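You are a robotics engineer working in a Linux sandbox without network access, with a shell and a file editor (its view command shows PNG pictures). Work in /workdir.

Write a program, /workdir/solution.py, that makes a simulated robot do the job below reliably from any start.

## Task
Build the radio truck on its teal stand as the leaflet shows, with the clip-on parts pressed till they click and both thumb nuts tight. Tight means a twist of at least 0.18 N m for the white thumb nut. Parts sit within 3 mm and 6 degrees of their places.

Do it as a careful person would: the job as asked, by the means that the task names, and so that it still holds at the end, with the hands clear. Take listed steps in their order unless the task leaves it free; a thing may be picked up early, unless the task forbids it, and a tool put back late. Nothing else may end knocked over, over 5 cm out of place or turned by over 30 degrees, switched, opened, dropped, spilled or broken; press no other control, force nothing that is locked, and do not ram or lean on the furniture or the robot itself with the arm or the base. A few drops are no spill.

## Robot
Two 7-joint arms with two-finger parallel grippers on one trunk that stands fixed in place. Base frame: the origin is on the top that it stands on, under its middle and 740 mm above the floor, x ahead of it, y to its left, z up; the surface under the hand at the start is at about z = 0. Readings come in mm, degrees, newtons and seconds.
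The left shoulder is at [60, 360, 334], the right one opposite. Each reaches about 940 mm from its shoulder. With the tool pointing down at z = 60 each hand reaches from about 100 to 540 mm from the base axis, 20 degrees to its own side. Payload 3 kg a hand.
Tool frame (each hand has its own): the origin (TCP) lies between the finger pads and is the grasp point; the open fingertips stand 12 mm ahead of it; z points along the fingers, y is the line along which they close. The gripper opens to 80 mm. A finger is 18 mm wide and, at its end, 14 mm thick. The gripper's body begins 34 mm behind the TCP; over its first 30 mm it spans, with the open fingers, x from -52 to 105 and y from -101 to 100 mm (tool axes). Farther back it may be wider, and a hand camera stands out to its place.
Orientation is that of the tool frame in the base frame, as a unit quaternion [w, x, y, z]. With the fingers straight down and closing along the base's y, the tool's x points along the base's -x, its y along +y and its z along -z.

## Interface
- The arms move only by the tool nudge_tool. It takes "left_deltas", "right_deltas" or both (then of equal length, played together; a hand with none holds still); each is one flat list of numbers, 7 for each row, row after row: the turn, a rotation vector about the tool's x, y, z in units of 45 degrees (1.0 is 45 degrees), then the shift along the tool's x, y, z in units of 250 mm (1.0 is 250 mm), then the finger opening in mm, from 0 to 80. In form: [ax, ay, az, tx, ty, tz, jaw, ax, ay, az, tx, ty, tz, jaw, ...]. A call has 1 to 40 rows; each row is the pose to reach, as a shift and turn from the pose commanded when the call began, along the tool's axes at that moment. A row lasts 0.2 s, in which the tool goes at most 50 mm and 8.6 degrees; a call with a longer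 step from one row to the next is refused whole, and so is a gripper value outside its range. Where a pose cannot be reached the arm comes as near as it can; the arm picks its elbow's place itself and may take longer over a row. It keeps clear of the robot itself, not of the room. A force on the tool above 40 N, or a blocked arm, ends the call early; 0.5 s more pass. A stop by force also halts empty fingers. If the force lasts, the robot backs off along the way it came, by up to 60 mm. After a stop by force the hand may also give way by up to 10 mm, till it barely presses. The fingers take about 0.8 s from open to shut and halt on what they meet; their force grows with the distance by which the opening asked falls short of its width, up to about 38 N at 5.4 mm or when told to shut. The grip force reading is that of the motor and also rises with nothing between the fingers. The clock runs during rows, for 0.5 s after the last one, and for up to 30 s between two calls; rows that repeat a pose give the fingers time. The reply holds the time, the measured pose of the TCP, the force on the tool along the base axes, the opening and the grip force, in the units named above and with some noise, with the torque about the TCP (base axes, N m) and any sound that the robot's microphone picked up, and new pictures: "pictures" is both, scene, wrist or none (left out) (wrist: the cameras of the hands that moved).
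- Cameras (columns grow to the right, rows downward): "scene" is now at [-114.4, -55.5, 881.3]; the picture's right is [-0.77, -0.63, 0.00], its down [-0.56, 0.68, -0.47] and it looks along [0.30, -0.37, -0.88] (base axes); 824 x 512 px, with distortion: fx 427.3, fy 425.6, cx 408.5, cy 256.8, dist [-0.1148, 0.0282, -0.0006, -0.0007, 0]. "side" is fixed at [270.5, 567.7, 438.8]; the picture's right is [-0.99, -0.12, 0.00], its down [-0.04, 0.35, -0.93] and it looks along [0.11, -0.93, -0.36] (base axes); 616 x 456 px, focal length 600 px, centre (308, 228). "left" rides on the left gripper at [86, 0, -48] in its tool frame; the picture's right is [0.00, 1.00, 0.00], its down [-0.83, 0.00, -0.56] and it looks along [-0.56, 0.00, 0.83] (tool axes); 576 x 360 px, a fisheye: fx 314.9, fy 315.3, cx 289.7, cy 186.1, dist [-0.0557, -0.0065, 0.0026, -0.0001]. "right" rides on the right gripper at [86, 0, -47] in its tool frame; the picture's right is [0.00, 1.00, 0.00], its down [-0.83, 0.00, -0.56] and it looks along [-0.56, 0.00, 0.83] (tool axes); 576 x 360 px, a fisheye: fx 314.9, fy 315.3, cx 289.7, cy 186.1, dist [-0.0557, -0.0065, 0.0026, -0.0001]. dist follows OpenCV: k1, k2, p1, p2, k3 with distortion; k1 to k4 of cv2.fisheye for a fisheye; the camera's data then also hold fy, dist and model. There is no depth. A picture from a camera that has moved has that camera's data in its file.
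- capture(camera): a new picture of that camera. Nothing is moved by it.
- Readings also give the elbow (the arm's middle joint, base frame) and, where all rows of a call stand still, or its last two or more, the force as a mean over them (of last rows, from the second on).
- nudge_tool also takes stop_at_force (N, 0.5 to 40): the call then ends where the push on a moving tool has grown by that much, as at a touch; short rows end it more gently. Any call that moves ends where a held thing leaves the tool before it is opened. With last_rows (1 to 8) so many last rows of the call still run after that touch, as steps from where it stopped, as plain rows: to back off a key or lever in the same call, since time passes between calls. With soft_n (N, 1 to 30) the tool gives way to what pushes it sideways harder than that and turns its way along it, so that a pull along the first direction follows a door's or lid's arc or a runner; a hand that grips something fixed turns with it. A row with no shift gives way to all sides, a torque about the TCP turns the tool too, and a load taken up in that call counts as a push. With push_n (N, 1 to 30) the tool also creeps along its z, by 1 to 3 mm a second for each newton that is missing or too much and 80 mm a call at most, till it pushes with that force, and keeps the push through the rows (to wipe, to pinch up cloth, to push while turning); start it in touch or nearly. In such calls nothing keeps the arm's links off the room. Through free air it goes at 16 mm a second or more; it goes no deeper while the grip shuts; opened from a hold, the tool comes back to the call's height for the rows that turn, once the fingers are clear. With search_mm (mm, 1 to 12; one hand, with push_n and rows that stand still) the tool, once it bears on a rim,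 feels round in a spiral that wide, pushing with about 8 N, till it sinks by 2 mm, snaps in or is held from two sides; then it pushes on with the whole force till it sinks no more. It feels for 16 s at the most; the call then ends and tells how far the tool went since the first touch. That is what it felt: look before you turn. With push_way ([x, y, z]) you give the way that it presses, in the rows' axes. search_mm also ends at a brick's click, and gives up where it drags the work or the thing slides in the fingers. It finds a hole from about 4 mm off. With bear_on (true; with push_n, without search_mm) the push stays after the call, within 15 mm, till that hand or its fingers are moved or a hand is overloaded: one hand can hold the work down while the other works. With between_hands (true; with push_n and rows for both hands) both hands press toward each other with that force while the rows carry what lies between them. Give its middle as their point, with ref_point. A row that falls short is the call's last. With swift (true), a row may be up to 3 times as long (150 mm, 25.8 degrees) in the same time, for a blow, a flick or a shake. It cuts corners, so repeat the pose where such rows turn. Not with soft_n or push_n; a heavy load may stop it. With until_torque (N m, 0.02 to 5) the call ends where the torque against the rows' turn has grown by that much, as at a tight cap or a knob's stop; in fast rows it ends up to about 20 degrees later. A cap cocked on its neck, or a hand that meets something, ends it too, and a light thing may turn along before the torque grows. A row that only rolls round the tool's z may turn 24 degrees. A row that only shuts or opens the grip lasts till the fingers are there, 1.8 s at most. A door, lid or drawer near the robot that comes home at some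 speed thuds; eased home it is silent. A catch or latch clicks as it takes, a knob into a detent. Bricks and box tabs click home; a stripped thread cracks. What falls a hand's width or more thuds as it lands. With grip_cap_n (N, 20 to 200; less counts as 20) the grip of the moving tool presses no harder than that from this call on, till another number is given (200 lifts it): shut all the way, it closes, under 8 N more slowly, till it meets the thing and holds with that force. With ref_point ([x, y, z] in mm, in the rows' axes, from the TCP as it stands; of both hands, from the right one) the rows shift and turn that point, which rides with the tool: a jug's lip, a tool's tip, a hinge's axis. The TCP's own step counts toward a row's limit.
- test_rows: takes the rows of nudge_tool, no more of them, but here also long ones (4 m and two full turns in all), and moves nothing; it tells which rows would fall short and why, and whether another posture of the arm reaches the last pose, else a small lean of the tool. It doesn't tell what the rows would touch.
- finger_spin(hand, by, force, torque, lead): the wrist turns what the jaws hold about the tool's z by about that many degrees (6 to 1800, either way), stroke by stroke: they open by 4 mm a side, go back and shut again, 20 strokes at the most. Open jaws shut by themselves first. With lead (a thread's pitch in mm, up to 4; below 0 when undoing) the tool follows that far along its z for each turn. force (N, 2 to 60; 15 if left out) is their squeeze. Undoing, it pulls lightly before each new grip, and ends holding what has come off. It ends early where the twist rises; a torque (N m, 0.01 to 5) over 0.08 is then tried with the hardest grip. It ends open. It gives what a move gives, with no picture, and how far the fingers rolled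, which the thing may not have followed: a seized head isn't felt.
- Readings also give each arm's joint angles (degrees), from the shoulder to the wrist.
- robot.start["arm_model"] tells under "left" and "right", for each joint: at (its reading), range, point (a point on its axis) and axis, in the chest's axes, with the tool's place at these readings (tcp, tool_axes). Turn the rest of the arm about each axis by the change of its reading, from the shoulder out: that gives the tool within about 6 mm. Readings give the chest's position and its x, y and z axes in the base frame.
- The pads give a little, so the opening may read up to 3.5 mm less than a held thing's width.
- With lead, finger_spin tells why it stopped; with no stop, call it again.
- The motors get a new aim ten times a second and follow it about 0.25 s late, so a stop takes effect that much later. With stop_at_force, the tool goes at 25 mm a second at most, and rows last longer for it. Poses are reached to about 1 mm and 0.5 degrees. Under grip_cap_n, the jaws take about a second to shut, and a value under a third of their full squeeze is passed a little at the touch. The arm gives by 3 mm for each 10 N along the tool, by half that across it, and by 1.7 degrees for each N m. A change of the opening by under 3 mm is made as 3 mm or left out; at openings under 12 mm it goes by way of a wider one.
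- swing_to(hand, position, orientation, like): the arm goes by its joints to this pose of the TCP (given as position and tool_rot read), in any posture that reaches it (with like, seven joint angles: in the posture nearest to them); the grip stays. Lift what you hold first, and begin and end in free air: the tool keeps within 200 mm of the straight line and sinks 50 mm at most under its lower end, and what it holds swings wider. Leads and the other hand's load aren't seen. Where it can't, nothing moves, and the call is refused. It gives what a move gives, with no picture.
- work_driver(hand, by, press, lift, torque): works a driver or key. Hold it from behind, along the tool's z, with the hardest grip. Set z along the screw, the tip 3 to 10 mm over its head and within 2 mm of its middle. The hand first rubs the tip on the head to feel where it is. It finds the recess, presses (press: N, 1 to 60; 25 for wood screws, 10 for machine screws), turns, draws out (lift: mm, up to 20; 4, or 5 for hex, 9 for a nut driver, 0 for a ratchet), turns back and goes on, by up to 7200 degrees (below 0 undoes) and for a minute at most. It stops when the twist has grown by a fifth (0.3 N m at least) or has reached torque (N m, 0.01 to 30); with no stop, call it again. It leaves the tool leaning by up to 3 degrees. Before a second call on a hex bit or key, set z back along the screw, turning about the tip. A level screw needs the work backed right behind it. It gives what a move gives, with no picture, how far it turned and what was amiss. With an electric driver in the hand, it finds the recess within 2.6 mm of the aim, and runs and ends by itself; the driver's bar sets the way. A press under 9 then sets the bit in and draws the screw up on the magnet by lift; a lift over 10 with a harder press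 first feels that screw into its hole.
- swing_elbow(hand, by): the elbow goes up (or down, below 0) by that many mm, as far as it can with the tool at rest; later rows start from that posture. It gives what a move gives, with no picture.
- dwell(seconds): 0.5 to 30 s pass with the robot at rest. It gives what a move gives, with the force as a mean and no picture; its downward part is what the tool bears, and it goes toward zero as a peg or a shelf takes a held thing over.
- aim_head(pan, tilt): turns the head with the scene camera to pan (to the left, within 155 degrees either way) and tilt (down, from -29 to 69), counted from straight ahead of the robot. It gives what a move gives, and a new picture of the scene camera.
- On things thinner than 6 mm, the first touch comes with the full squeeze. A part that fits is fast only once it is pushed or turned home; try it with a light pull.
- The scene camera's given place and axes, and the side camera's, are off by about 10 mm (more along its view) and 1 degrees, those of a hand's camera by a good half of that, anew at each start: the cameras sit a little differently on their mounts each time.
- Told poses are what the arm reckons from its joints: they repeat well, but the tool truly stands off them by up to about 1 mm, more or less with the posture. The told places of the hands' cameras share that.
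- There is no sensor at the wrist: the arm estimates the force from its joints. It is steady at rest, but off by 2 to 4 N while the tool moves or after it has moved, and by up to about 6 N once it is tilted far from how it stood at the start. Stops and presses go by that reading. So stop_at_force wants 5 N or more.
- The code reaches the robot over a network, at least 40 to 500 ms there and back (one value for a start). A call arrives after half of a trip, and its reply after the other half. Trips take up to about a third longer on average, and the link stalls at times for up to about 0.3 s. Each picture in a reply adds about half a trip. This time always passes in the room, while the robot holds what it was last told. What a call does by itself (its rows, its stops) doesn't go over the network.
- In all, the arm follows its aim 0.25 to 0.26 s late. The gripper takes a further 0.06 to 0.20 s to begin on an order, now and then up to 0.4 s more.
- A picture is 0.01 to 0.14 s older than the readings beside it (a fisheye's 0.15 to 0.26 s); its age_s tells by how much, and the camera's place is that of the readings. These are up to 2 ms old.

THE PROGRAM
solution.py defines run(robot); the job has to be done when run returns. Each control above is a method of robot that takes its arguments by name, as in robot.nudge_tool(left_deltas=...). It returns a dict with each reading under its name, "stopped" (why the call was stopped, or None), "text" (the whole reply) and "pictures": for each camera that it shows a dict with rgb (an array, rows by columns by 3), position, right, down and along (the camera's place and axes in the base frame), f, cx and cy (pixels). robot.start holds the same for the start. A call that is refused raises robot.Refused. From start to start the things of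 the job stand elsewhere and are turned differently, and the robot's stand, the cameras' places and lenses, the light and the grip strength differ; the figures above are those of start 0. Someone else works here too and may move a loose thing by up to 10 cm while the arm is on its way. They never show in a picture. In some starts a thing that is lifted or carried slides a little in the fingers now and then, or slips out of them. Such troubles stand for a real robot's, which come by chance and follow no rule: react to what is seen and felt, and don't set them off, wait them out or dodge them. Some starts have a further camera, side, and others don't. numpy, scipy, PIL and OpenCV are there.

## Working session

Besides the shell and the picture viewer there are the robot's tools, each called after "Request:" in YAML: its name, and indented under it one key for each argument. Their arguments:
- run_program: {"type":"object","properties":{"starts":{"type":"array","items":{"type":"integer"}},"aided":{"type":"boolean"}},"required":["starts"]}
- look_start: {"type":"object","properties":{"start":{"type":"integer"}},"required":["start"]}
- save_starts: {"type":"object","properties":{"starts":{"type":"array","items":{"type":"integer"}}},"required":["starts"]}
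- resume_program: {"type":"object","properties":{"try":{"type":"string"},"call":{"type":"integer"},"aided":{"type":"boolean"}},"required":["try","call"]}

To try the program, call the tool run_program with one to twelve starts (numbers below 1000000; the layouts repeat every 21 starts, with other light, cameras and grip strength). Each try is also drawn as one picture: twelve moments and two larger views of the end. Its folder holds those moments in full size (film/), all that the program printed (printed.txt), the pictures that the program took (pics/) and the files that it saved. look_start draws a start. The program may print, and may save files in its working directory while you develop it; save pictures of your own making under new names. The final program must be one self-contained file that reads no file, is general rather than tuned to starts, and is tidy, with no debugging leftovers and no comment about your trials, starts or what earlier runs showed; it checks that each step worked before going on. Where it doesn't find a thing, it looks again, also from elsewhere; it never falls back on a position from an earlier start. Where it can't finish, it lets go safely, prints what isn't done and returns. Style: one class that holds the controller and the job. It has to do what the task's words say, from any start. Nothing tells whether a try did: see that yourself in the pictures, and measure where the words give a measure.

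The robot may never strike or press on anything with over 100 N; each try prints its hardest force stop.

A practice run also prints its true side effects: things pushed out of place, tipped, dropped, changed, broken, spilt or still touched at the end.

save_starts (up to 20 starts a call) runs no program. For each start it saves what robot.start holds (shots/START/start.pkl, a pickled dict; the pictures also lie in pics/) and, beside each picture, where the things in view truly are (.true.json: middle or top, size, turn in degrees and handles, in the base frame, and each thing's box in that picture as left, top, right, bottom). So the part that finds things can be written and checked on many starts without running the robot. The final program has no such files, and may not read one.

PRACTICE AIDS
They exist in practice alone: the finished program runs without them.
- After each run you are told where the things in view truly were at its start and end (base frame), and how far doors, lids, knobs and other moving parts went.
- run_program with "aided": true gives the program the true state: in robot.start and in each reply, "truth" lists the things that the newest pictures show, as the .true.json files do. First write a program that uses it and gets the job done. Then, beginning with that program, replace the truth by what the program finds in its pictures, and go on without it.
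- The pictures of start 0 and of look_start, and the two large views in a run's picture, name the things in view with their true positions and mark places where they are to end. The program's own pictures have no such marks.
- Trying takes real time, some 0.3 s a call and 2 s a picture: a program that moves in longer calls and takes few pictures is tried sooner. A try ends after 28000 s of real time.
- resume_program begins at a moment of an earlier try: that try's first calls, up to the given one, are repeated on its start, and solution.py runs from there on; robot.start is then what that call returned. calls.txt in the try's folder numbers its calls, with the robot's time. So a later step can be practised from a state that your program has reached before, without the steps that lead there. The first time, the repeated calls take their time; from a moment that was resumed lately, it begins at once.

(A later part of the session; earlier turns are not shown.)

View /workdir/m.png

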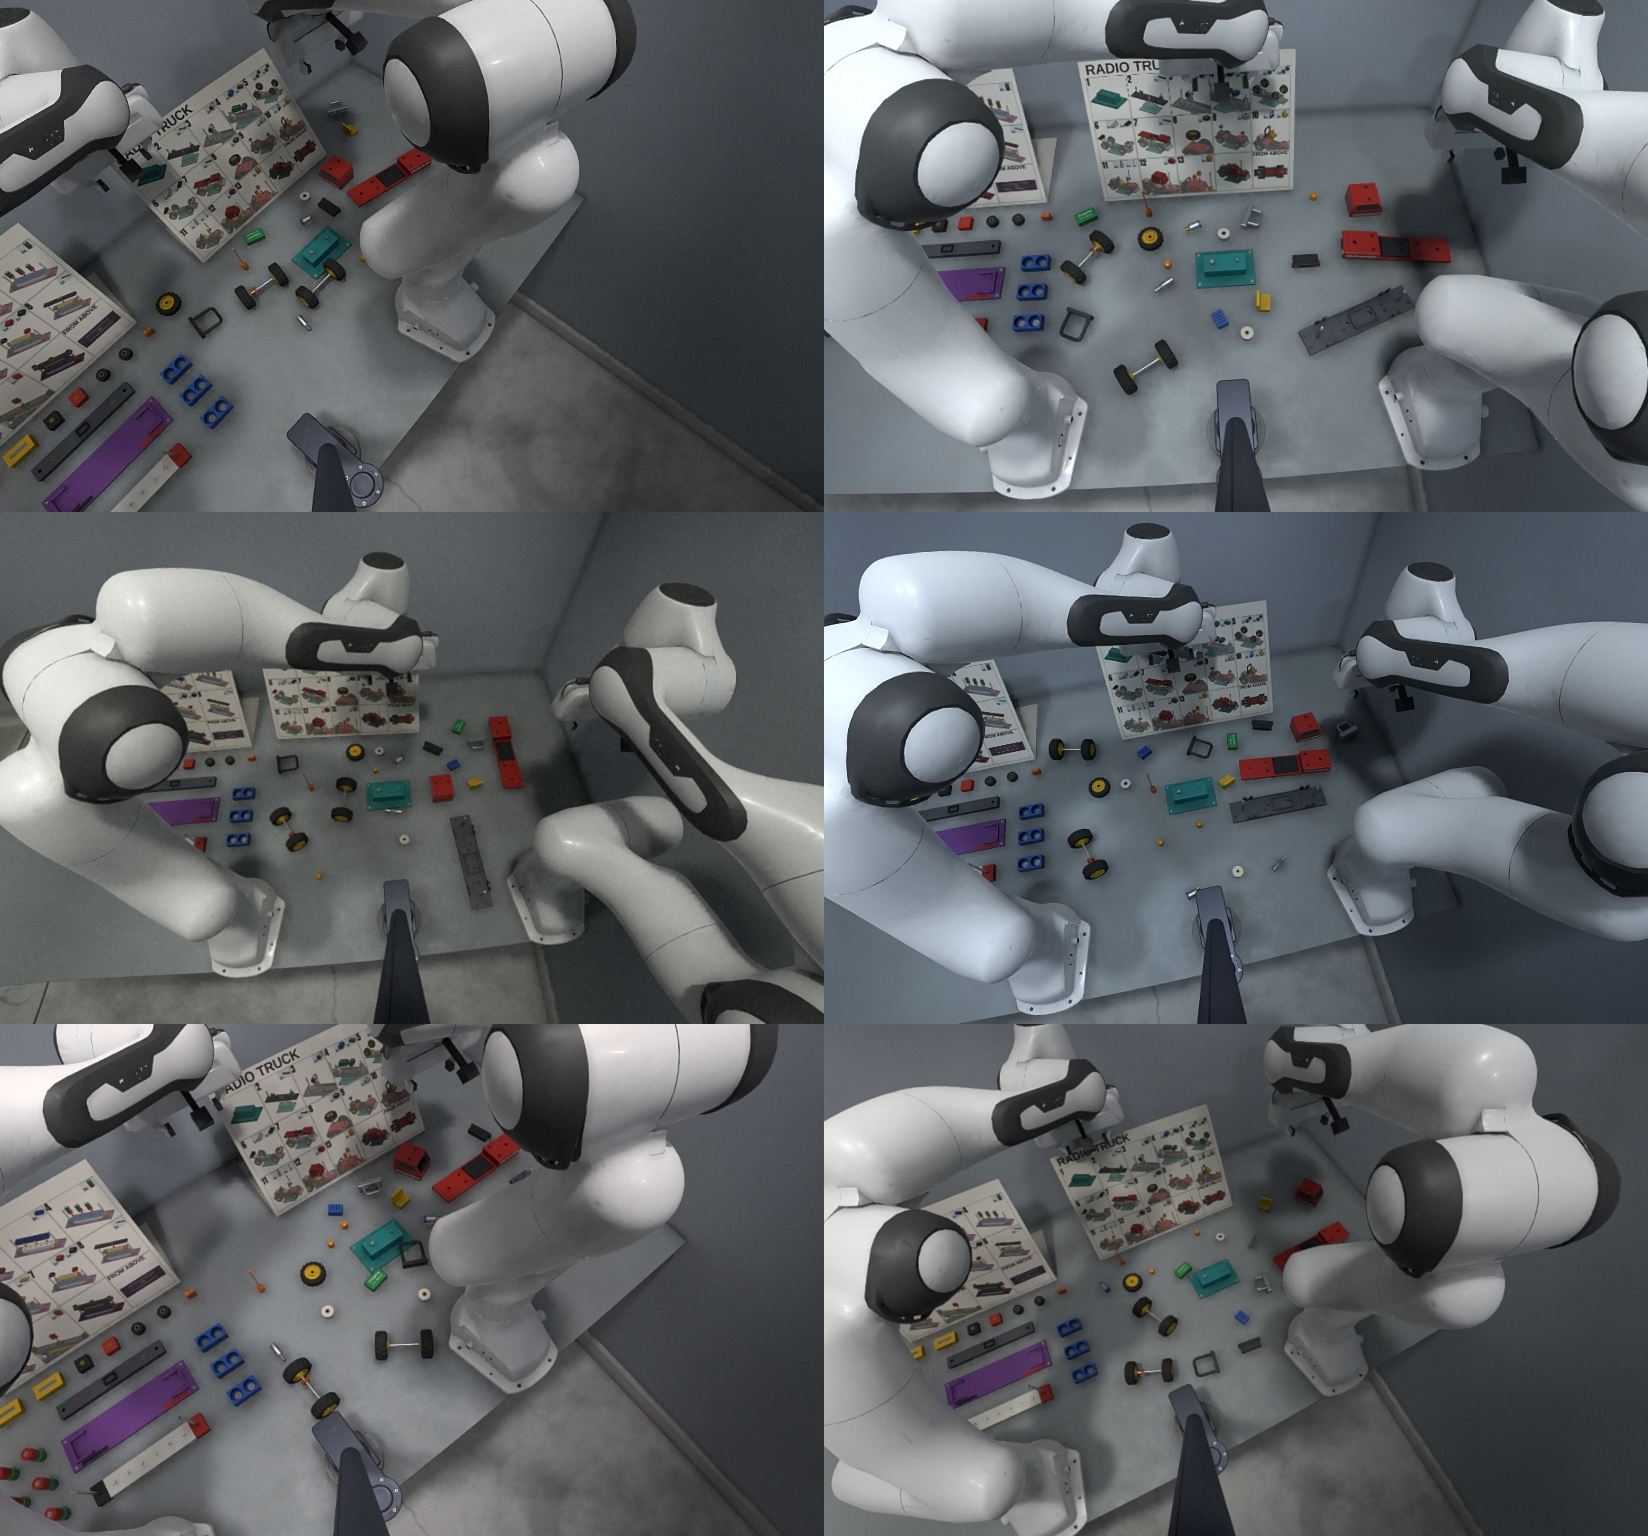

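```bash
mkdir -p /workdir/dev; cd /workdir/dev; cat > cam.py <<'EOF'
import numpy as np, cv2, json, pickle
class Cam:
    def __init__(s, d):
        s.p=np.array(d['position'],float)
        R=np.array([d['right'],d['down'],d['along']],float).T
        u,_,vt=np.linalg.svd(R); s.R=u@vt
        s.K=np.array([[d['f'],0,d['cx']],[0,d.get('fy',d['f']),d['cy']],[0,0,1]],float)
        s.model=d.get('model'); s.dist=np.array(d.get('dist',[0,0,0,0,0]),float)
        s.rgb=d.get('rgb')
    def proj(s,P):
        P=np.atleast_2d(np.array(P,float)); q=(P-s.p)@s.R
        if s.model=='fisheye':
            r=np.hypot(q[:,0],q[:,1]); th=np.arctan2(r,q[:,2]); k=s.dist
            td=th*(1+k[0]*th**2+k[1]*th**4+k[2]*th**6+k[3]*th**8)
            xy=q[:,:2]*(td/np.maximum(r,1e-9))[:,None]
            return xy*[s.K[0,0],s.K[1,1]]+s.K[:2,2]
        return cv2.projectPoints(q,np.zeros(3),np.zeros(3),s.K,s.dist)[0].reshape(-1,2)
    def ray(s,uv):
        uv=np.atleast_2d(np.array(uv,float))
        if s.model=='fisheye':
            xy=(uv-s.K[:2,2])/[s.K[0,0],s.K[1,1]]; td=np.hypot(*xy.T); th=td.copy(); k=s.dist
            for _ in range(12): th=td/(1+k[0]*th**2+k[1]*th**4+k[2]*th**6+k[3]*th**8)
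            d=np.c_[xy*(np.sin(th)/np.maximum(td,1e-9))[:,None],np.cos(th)]
        else:
            xy=cv2.undistortPoints(uv.reshape(-1,1,2),s.K,s.dist).reshape(-1,2)
            d=np.c_[xy,np.ones(len(xy))]; d/=np.linalg.norm(d,axis=1)[:,None]
        return d@s.R.T
    def onz(s,uv,z=0):
        d=s.ray(uv); return s.p+d*((z-s.p[2])/d[:,2])[:,None]
def load(base):
    d=json.load(open(base+'.json')); d['rgb']=cv2.imread(base+'.png')[:,:,::-1].copy(); return Cam(d)
def tri(cams,uvs):
    A=np.zeros((3,3)); b=np.zeros(3)
    for c,uv in zip(cams,uvs):
        d=c.ray(uv)[0]; M=np.eye(3)-np.outer(d,d); A+=M; b+=M@c.p
    return np.linalg.solve(A,b)
def ortho(c,x0,x1,y0,y1,res,z=0):
    xs=np.arange(x1,x0,-res); ys=np.arange(y1,y0,-res)
    X,Y=np.meshgrid(xs,ys,indexing='ij')
    uv=c.proj(np.c_[X.ravel(),Y.ravel(),np.full(X.size,z)]).reshape(*X.shape,2).astype(np.float32)
    return cv2.remap(c.rgb,uv[...,0],uv[...,1],cv2.INTER_CUBIC)
EOF
python3 -c "
from cam import *
c=load('../shots/0/pics/000_scene'); s=load('../shots/0/pics/000_side')
print(c.onz([[196,262],[328,146]]))
print(tri([c,s],[[262,48],[131,99]]))
print(s.onz([[178,349]]))
c=load('../shots/1/pics/000_scene'); s=load('../shots/1/pics/000_side')
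print(c.onz([[1104-824,200],[1293-824,188]]))
import pickle
for i in range(20):
    st=pickle.load(open(f'../shots/{i}/start.pkl','rb'))
    print(i,st['left_position'],st['right_position'],st['head pan, tilt'],st['chest position'],st['pictures']['scene']['position'],st['pictures']['scene']['f'],st['pictures']['left']['f'],list(st['pictures']))
"
```

```text
[[ 5.69530036e+02 -8.80564281e+01 -1.13686838e-13]
 [ 5.78617409e+02 -5.49725487e+02  0.00000000e+00]]
[ 732.12103573 -531.20424073  259.88214963]
[[ 525.52454297 -103.98497832    0.        ]]
[[ 5.33902480e+02  2.47890179e+02  0.00000000e+00]
 [ 5.41323892e+02 -1.77681771e+02  1.13686838e-13]]
0 [549.9, -104.4, 319.3] [444.9, -500.7, 360.4] [-50.6, 61.7] [0.1, -0.0, 334.1] [-114.4  -55.5  881.3] 427.3 314.9 ['scene', 'right', 'left', 'side']
1 [552.8, -12.3, 287.7] [369.7, -420.8, 284.2] [-3.3, 62.3] [-0.1, -0.3, 334.2] [-89.   -4.2 880.6] 478.7 314.9 ['scene', 'right', 'left', 'side']
2 [484.7, -24.9, 282.2] [272.7, -401.7, 356.8] [-5.2, 60.5] [0.1, -0.1, 334.1] [-86.7  -6.7 882.9] 365.8 314.9 ['scene', 'right', 'left', 'side']
3 [544.2, -18.1, 259.7] [368.1, -421.9, 254.0] [-12.6, 62.3] [-0.1, 0.0, 333.9] [-90.8 -15.5 880.5] 384.7 314.9 ['scene', 'right', 'left', 'side']
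4 [566.7, -104.4, 319.6] [431.3, -506.1, 276.7] [-37.1, 63.7] [-0.1, -0.1, 333.9] [-105.   -41.8  878.9] 476.2 314.9 ['scene', 'right', 'left', 'side']
5 [641.7, -32.6, 294.0] [414.2, -488.3, 341.2] [-26.8, 63.9] [-0.2, -0.0, 334.2] [-98.7 -31.  878.7] 367.9 314.9 ['scene', 'right', 'left', 'side']
6 [548.9, -109.7, 299.4] [340.5, -525.6, 355.5] [-37.6, 63.7] [-0.1, -0.0, 334.1] [-105.4  -42.1  878.8] 449.8 314.9 ['scene', 'right', 'left', 'side']
7 [484.6, -22.7, 272.7] [271.8, -402.1, 360.2] [-2.0, 66.7] [0.0, 0.2, 333.9] [-95.4  -2.3 875.4] 435.4 314.9 ['scene', 'right', 'left', 'side']
8 [555.8, -62.9, 330.4] [289.8, -389.0, 344.7] [-6.8, 66.8] [-0.2, -0.1, 334.1] [-96.1  -7.7 875.2] 393.3 314.9 ['scene', 'right', 'left', 'side']
9 [573.4, -63.6, 347.9] [340.0, -429.6, 360.6] [-0.3, 65.7] [0.0, 0.0, 333.9] [-9.390e+01 -4.000e-01  8.765e+02] 445.5 314.9 ['scene', 'right', 'left', 'side']
10 [485.3, -0.7, 296.8] [337.5, -349.1, 348.5] [-6.9, 64.4] [0.0, 0.1, 333.9] [-92.   -8.3 877. ] 368.0 314.9 ['scene', 'right', 'left', 'side']
11 [597.9, -56.4, 312.9] [348.1, -438.5, 354.6] [-6.7, 64.4] [0.1, 0.0, 333.9] [-92.6  -8.  878. ] 474.3 314.9 ['scene', 'right', 'left', 'side']
12 [544.2, -64.8, 345.9] [392.3, -399.5, 267.9] [-1.7, 62.2] [-0.1, 0.0, 334.1] [-88.9  -2.1 880.7] 392.1 314.9 ['scene', 'right', 'left', 'side']
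13 [606.6, -80.8, 319.7] [309.6, -467.5, 329.2] [-19.1, 64.1] [-0.1, 0.1, 334.0] [-95.4 -22.3 878.4] 478.8 314.9 ['scene', 'right', 'left', 'side']
14 [519.7, -63.2, 325.9] [305.8, -431.5, 340.0] [-14.6, 65.3] [0.1, -0.0, 334.2] [-95.5 -16.8 876.9] 361.8 314.9 ['scene', 'right', 'left', 'side']
15 [476.8, -89.2, 358.4] [339.0, -445.8, 337.3] [-6.0, 66.9] [0.1, -0.1, 334.0] [-96.1  -6.7 875.1] 477.2 314.9 ['scene', 'right', 'left', 'side']
16 [592.8, -74.0, 336.3] [473.2, -494.9, 345.0] [-32.5, 65.8] [0.0, 0.2, 334.0] [-104.4  -35.4  876.3] 448.3 314.9 ['scene', 'right', 'left', 'side']
17 [518.0, 39.1, 351.4] [350.4, -381.7, 360.7] [-2.0, 63.7] [0.1, -0.0, 334.1] [-91.2  -2.4 878.8] 448.0 314.9 ['scene', 'right', 'left', 'side']
18 [565.1, -61.6, 361.4] [416.7, -436.6, 360.5] [-9.5, 60.1] [0.1, 0.2, 334.0] [-86.9 -12.2 883.4] 352.9 314.9 ['scene', 'right', 'left', 'side']
19 [556.1, -61.5, 330.5] [368.0, -421.6, 342.6] [-3.9, 63.9] [-0.1, 0.0, 334.0] [-91.4  -4.7 878.7] 400.3 314.9 ['scene', 'right', 'left', 'side']
```

Request:
look_start:
  start: 1

```text
clock: 0.0
left_position: [552.8, -12.3, 287.7]
left_tool_rot: [0.0, 0.0, 1.0, 0.0]
left_contact_force: [0.0, 0.0, 0.0]
left_moment: [0.0, 0.0, 0.0]
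left_gripper_width: 80.1
left_grasp_force: 0.0
left_joint angles: [33.4, 14.2, 3.9, 106.6, -1.1, 59.2, 37.8]
left_elbow: [188.1, 268.9, 619.9]
right_position: [369.7, -420.8, 284.2]
right_tool_rot: [0.001, 0.0, 1.0, 0.0]
right_contact_force: [0.0, 0.0, 0.0]
right_moment: [0.0, 0.0, 0.0]
right_gripper_width: 80.1
right_grasp_force: 0.1
right_joint angles: [-15.3, -40.3, 4.2, 162.8, 3.3, 57.4, -13.7]
right_elbow: [-75.1, -317.0, 627.9]
chest position: [-0.1, -0.3, 334.2]
chest axes: [[1.0, 0.0004, 0.0], [-0.0004, 1.0, 0.0], [0.0, 0.0, 1.0]]
head pan, tilt: [-3.3, 62.3]
pictures: runs/002_start1/pics/000_scene.png, runs/002_start1/pics/000_right.png, runs/002_start1/pics/000_left.png, runs/002_start1/pics/000_side.png
```

View /workdir/runs/002_start1/pics/000_scene.png

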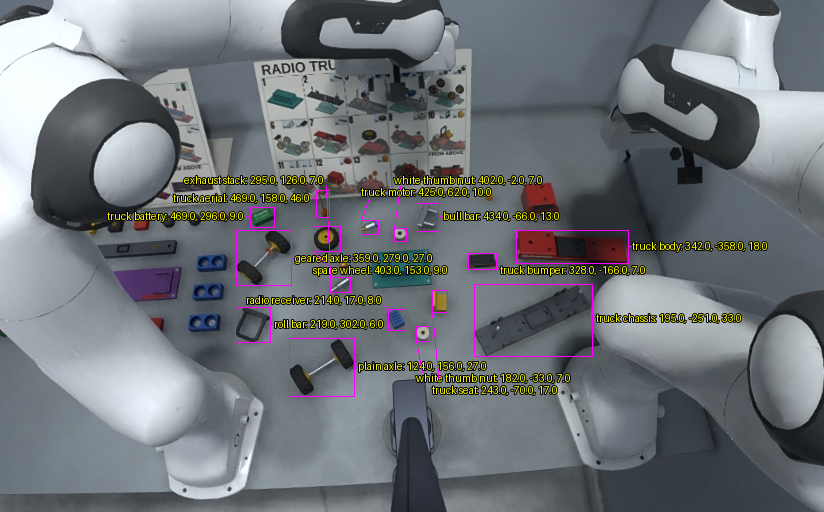

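View /workdir/shots/1/pics/000_side.png

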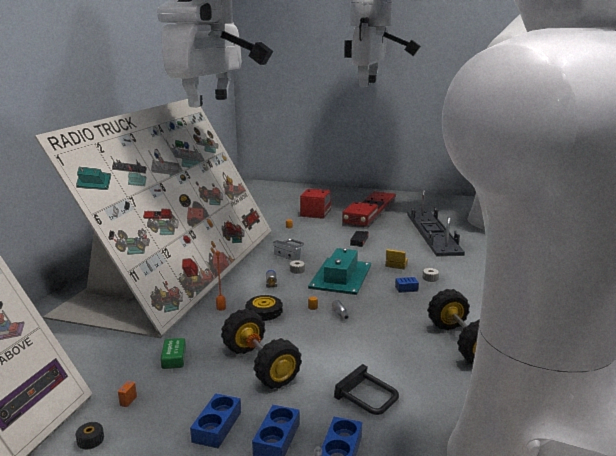

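View /workdir/shots/1/pics/000_left.png

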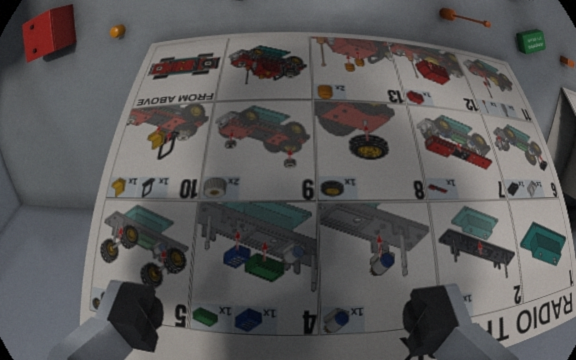

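```bash
cd /workdir/dev; cat > base.py <<'EOF'
import numpy as np
from scipy.spatial.transform import Rotation as Rot
DOWN=np.diag([-1.,1.,-1.])
def rz(a): return Rot.from_euler('z',a,degrees=True).as_matrix()
def ry(a): return Rot.from_euler('y',a,degrees=True).as_matrix()
def rx(a): return Rot.from_euler('x',a,degrees=True).as_matrix()
def q2R(q): return Rot.from_quat([q[1],q[2],q[3],q[0]]).as_matrix()
def R2q(R):
    q=Rot.from_matrix(R).as_quat(); return [float(q[3]),float(q[0]),float(q[1]),float(q[2])]
class Bot:
    def __init__(s,robot):
        s.r=robot; s.last=dict(robot.start); s.jaw={h:80. for h in('left','right')}
        for h in s.jaw:
            w=s.last[h+'_gripper_width']
            s.jaw[h]=80. if w>79 else (0. if s.last[h+'_grasp_force']>10 else w)
    def pose(s,h): return np.array(s.last[h+'_position'],float), q2R(s.last[h+'_tool_rot'])
    def take(s,r):
        s.last.update(r); return r
    def rows(s,h,p,R,jaw,step=45,turn=8):
        p0,R0=s.pose(h); d=R0.T@(np.array(p,float)-p0); w=Rot.from_matrix(R0.T@R).as_rotvec(degrees=True)
        n=int(max(1,np.ceil(np.linalg.norm(d)/step),np.ceil(np.linalg.norm(w)/turn)))
        return [list(w*k/n/45)+list(d*k/n/250)+[jaw] for k in range(1,n+1)]
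    def move(s,h,p=None,R=None,jaw=None,step=45,turn=8,hold=0,**kw):
        p0,R0=s.pose(h)
        p=p0 if p is None else p; R=R0 if R is None else R
        if jaw is not None: s.jaw[h]=float(jaw)
        rows=s.rows(h,p,R,s.jaw[h],step,turn)
        rows=rows+[rows[-1]]*hold
        more=len(rows)>40
        kw.setdefault('pictures','none')
        r=s.take(s.r.nudge_tool(**{h+'_deltas':[float(x) for row in rows[:40] for x in row]},**kw))
        if more and not r['stopped']: return s.move(h,p,R,jaw,step,turn,hold,**kw)
        return r
    def show(s,h,tag=''):
        l=s.last
        print(tag,'t',l['clock'],l[h+'_position'],l[h+'_tool_rot'],'F',l[h+'_contact_force'],'M',l[h+'_moment'],'w',l[h+'_gripper_width'],'g',l[h+'_grasp_force'],'q',l[h+'_joint angles'],'stop',l['stopped'])
EOF
cat > ../solution.py <<'EOF'
import sys, os
print(os.getcwd(), os.path.exists('/workdir/dev/base.py'))
sys.path.insert(0,'/workdir/dev')
from base import *
def run(robot):
    b=Bot(robot)
    h='left'
    R=ry(-24)@DOWN
    look=R@np.array([-0.562,0,0.827])
    up=np.array([0.53,0,0.85])
    b.move(h,[480,-12,300])
    b.move(h,[480,35,280],R)
    for k,(sv,ys) in enumerate([(215,[205,120,35,-50,-135]),(130,[-135,-50,35,120,205]),(50,[205,120,35,-50,-135])]):
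        for y in ys:
            t=np.array([537,y,0])+up*sv
            if k==2:
                R=ry(-5)@DOWN; look=R@np.array([-0.562,0,0.827])
            c=t-look*150
            p=c-R@np.array([86,0,-48])
            p[2]=max(p[2],115)
            r=b.move(h,p,R,hold=2,pictures='wrist',stop_at_force=15) if 0 else b.move(h,p,R,hold=2,pictures='wrist')
            b.show(h)
    print(r['text'])
EOF
```

```text
(no output)
```

Request:
run_program:
  starts: [1]

```text
start 1: the program ran to its end; ended at 29 s after 17 calls; force stops 1, the hardest at 40 N; side effects: none; picture: runs/003_start1/film.png
truly, at the start (base frame, mm): truck chassis middle [195.0, -251.0, 33.0], turned 110.0 degrees; truck battery middle [469.0, 296.0, 9.0], turned -65.0 degrees; plain axle middle [124.0, 156.0, 27.0], turned -150.0 degrees; geared axle middle [359.0, 279.0, 27.0], turned -130.0 degrees; truck body middle [342.0, -358.0, 18.0], turned 83.0 degrees; spare wheel middle [403.0, 153.0, 9.0], turned -148.0 degrees; truck motor middle [425.0, 62.0, 10.0], turned 23.0 degrees; radio receiver middle [214.0, 17.0, 8.0], turned 114.0 degrees; truck bumper middle [328.0, -166.0, 7.0], turned -1.0 degrees; bull bar middle [434.0, -66.0, 13.0], turned -112.0 degrees; white thumb nut middle [402.0, -2.0, 7.0], turned 54.0 degrees; white thumb nut middle [182.0, -33.0, 7.0], turned -31.0 degrees; truck seat middle [243.0, -70.0, 17.0], turned -95.0 degrees; roll bar middle [219.0, 302.0, 6.0], turned 157.0 degrees; truck aerial middle [469.0, 158.0, 46.0], turned -107.0 degrees; exhaust stack middle [295.0, 126.0, 7.0], turned 124.0 degrees
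truly, at the end (base frame, mm): truck chassis middle [195.0, -251.0, 33.0], turned 110.0 degrees; truck battery middle [469.0, 296.0, 9.0], turned -65.0 degrees; plain axle middle [124.0, 156.0, 27.0], turned -150.0 degrees; geared axle middle [359.0, 279.0, 27.0], turned -130.0 degrees; truck body middle [342.0, -358.0, 18.0], turned 83.0 degrees; spare wheel middle [403.0, 153.0, 9.0], turned -148.0 degrees; truck motor middle [425.0, 62.0, 10.0], turned 23.0 degrees; radio receiver middle [214.0, 17.0, 8.0], turned 114.0 degrees; truck bumper middle [328.0, -166.0, 7.0], turned -1.0 degrees; bull bar middle [434.0, -66.0, 13.0], turned -112.0 degrees; white thumb nut middle [402.0, -2.0, 7.0], turned 54.0 degrees; white thumb nut middle [182.0, -33.0, 7.0], turned -31.0 degrees; truck seat middle [243.0, -70.0, 17.0], turned -95.0 degrees; roll bar middle [219.0, 302.0, 6.0], turned 157.0 degrees; truck aerial middle [469.0, 158.0, 46.0], turned -107.0 degrees; exhaust stack middle [295.0, 126.0, 7.0], turned 124.0 degrees
.06] w 80.1 g 0.0 q [41.8, 23.8, -2.7, 114.8, -32.6, 26.5, 67.1] stop None
 t 16.5 [576.4, 34.6, 180.4] [0.21, -0.001, 0.978, 0.001] F [0.9, -1.7, 0.6] M [0.23, 0.08, 0.08] w 80.1 g 0.0 q [37.3, 17.1, -5.7, 126.3, -35.5, 19.3, 64.1] stop None
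 t 18.2 [577.4, 119.7, 181.1] [0.208, 0.001, 0.978, -0.001] F [-0.3, -0.6, -1.9] M [0.0, -0.05, 0.05] w 80.1 g 0.0 q [30.8, 11.7, -7.8, 135.3, -35.3, 13.3, 56.4] stop None
 t 19.9 [576.4, 205.4, 180.4] [0.208, 0.001, 0.978, -0.001] F [-0.5, -0.6, -0.5] M [0.09, -0.09, 0.02] w 80.1 g 0.1 q [23.1, 7.8, -9.6, 142.4, -32.8, 7.8, 45.5] stop None
 t 21.6 [560.0, 204.7, 123.3] [0.059, 0.0, 0.998, -0.001] F [-0.8, -1.3, 0.9] M [0.21, 0.11, 0.12] w 80.1 g 0.0 q [14.1, 14.6, 2.9, 137.3, -7.1, 21.7, 23.3] stop stopped in row 5 (left hand): the force on the tool passed its limit at 40 N (the readings are from after the stop); the commanded pose is now the measured one
 t 23.3 [558.5, 119.9, 118.6] [0.045, -0.001, 0.999, -0.001] F [0.3, -0.1, -0.5] M [0.08, 0.06, 0.0] w 80.1 g 0.2 q [20.9, 19.2, 4.7, 129.9, -8.1, 26.4, 32.5] stop None
 t 25.0 [558.1, 35.0, 118.0] [0.044, 0.0, 0.999, 0.003] F [0.1, -0.1, -0.4] M [0.05, 0.11, 0.21] w 80.1 g 0.0 q [28.1, 24.7, 5.3, 120.6, -10.1, 31.1, 41.3] stop None
 t 26.7 [558.9, -49.4, 118.6] [0.043, -0.001, 0.999, -0.002] F [0.8, -1.0, 0.5] M [0.07, 0.18, 0.16] w 80.1 g 0.2 q [33.8, 31.4, 6.2, 108.8, -10.4, 36.5, 47.3] stop None
 t 28.3 [557.9, -135.2, 117.5] [0.042, 0.004, 0.999, 0.002] F [0.0, -1.4, 1.2] M [0.18, 0.29, 0.02] w 80.1 g 0.0 q [39.8, 40.4, 6.5, 93.0, -11.2, 44.1, 52.0] stop None
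clock: 28.3
left_position: [557.9, -135.2, 117.5]
left_tool_rot: [0.042, 0.004, 0.999, 0.002]
left_contact_force: [0.0, -1.4, 1.2]
left_mean force: [0.32, -1.81, 0.62]
left_moment: [0.18, 0.29, 0.02]
left_gripper_width: 80.1
left_grasp_force: 0.0
left_joint angles: [39.8, 40.4, 6.5, 93.0, -11.2, 44.1, 52.0]
left_elbow: [258.8, 181.9, 522.0]
right_position: [369.3, -421.1, 284.0]
right_tool_rot: [0.001, 0.001, 1.0, 0.0]
right_contact_force: [0.0, -0.1, 0.7]
right_mean force: [0.0, -0.09, 0.7]
right_moment: [-0.06, -0.01, 0.01]
right_gripper_width: 80.1
right_grasp_force: 0.0
right_joint angles: [-15.2, -40.3, 4.2, 162.8, 3.2, 57.3, -13.7]
right_elbow: [-75.1, -317.0, 627.9]
left joints allow a turn about the tool's z of: [280.0, -100.0]
chest position: [-0.1, -0.3, 334.2]
chest axes: [[1.0, -0.0001, 0.0], [0.0001, 1.0, 0.0], [0.0, 0.0, 1.0]]
head pan, tilt: [-3.3, 62.3]
stops so far: 1, the hardest at 40 N
```

```bash
cd /workdir; ls runs/003_start1 runs/003_start1/pics; head -5 runs/003_start1/printed.txt; cat runs/003_start1/calls.txt | cut -c1-200
```

```text
runs/003_start1:
calls.txt
film
film.png
pics
printed.txt
solution.py

runs/003_start1/pics:
000_left.json
000_left.png
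000_right.json
000_right.png
000_scene.json
000_scene.png
000_side.json
000_side.png
003_left.json
003_left.png
004_left.json
004_left.png
006_left.json
006_left.png
007_left.json
007_left.png
008_left.json
008_left.png
010_left.json
010_left.png
011_left.json
011_left.png
012_left.json
012_left.png
014_left.json
014_left.png
015_left.json
015_left.png
016_left.json
016_left.png
018_left.json
018_left.png
019_left.json
019_left.png
020_left.json
020_left.png
022_left.json
022_left.png
/workdir/runs/003_start1 True
 t 4.6 [621.6, 205.6, 252.3] [0.206, 0.0, 0.978, 0.0] F [0.5, 0.5, -0.3] M [-0.06, -0.07, 0.03] w 80.1 g 0.0 q [21.0, 4.3, -6.0, 134.1, -17.0, 19.3, 30.1] stop None
 t 6.3 [621.7, 119.8, 253.5] [0.207, 0.0, 0.978, 0.0] F [0.5, -0.6, -0.2] M [-0.02, 0.36, 0.06] w 80.1 g 0.1 q [26.6, 8.6, -3.3, 127.2, -22.2, 23.7, 42.1] stop None
 t 8.0 [621.7, 35.2, 252.0] [0.206, 0.0, 0.978, 0.0] F [-0.5, 0.6, 0.6] M [-0.12, 0.18, 0.12] w 80.1 g 0.1 q [32.1, 14.7, -1.2, 118.0, -24.8, 28.8, 50.8] stop None
 t 9.7 [622.0, -50.4, 252.7] [0.21, -0.001, 0.978, 0.001] F [0.8, 0.4, -0.4] M [-0.07, 0.17, 0.01] w 80.1 g 0.0 q [37.6, 22.3, 0.2, 105.9, -26.3, 35.1, 57.3] stop None
1 1.1 s nudge_tool
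2 2.4 s nudge_tool
3 4.6 s nudge_tool
4 6.3 s nudge_tool
5 8.0 s nudge_tool
6 9.7 s nudge_tool
7 11.4 s nudge_tool
8 13.1 s nudge_tool
9 14.8 s nudge_tool
10 16.5 s nudge_tool
11 18.2 s nudge_tool
12 19.9 s nudge_tool
13 21.6 s nudge_tool
14 23.3 s nudge_tool
15 25.0 s nudge_tool
16 26.7 s nudge_tool
17 28.3 s nudge_tool
```

```bash
cd /workdir/dev; cat > leaf.py <<'EOF'
from cam import *
import glob
fs=sorted(glob.glob('../runs/003_start1/pics/0*_left.png'))[1:]
up=np.array([0.53,0,0.85]); outs=[]
for f in fs:
    c=load(f[:-4]); d=c.R[:,2]
    # virtual pinhole, upright
    n=np.array([0.85,0,-0.53]); t=(np.array([537,0,0])-c.p)@n/(d@n); ctr=c.p+t*d
    a=np.arange(-62,62,0.2); b=np.arange(62,-62,-0.2)
    A,B=np.meshgrid(a,b); P=ctr+A.reshape(-1,1)*[0,-1,0]+B.reshape(-1,1)*up
    uv=c.proj(P).reshape(*A.shape,2).astype(np.float32)
    im=cv2.remap(c.rgb,uv[...,0],uv[...,1],cv2.INTER_LANCZOS4)[:,:,::-1]
    im=np.clip(im.astype(float)*235/np.percentile(im,97),0,255).astype(np.uint8)
    outs.append(im)
o=outs[:5]+outs[5:10][::-1]+outs[10:]
cv2.imwrite('../m1.png',np.vstack([np.hstack(o[1:3]),np.hstack(o[3:5])]))
cv2.imwrite('../m2.png',np.vstack([np.hstack(o[5:7]),np.hstack(o[7:9])]))
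cv2.imwrite('../m3.png',np.vstack([np.hstack(o[9:11]),np.hstack(o[11:13])]))
cv2.imwrite('../m4.png',np.vstack([np.hstack(o[13:15]),np.hstack([o[0],o[0]])]))
EOF
python3 leaf.py
```

```text
(no output)
```

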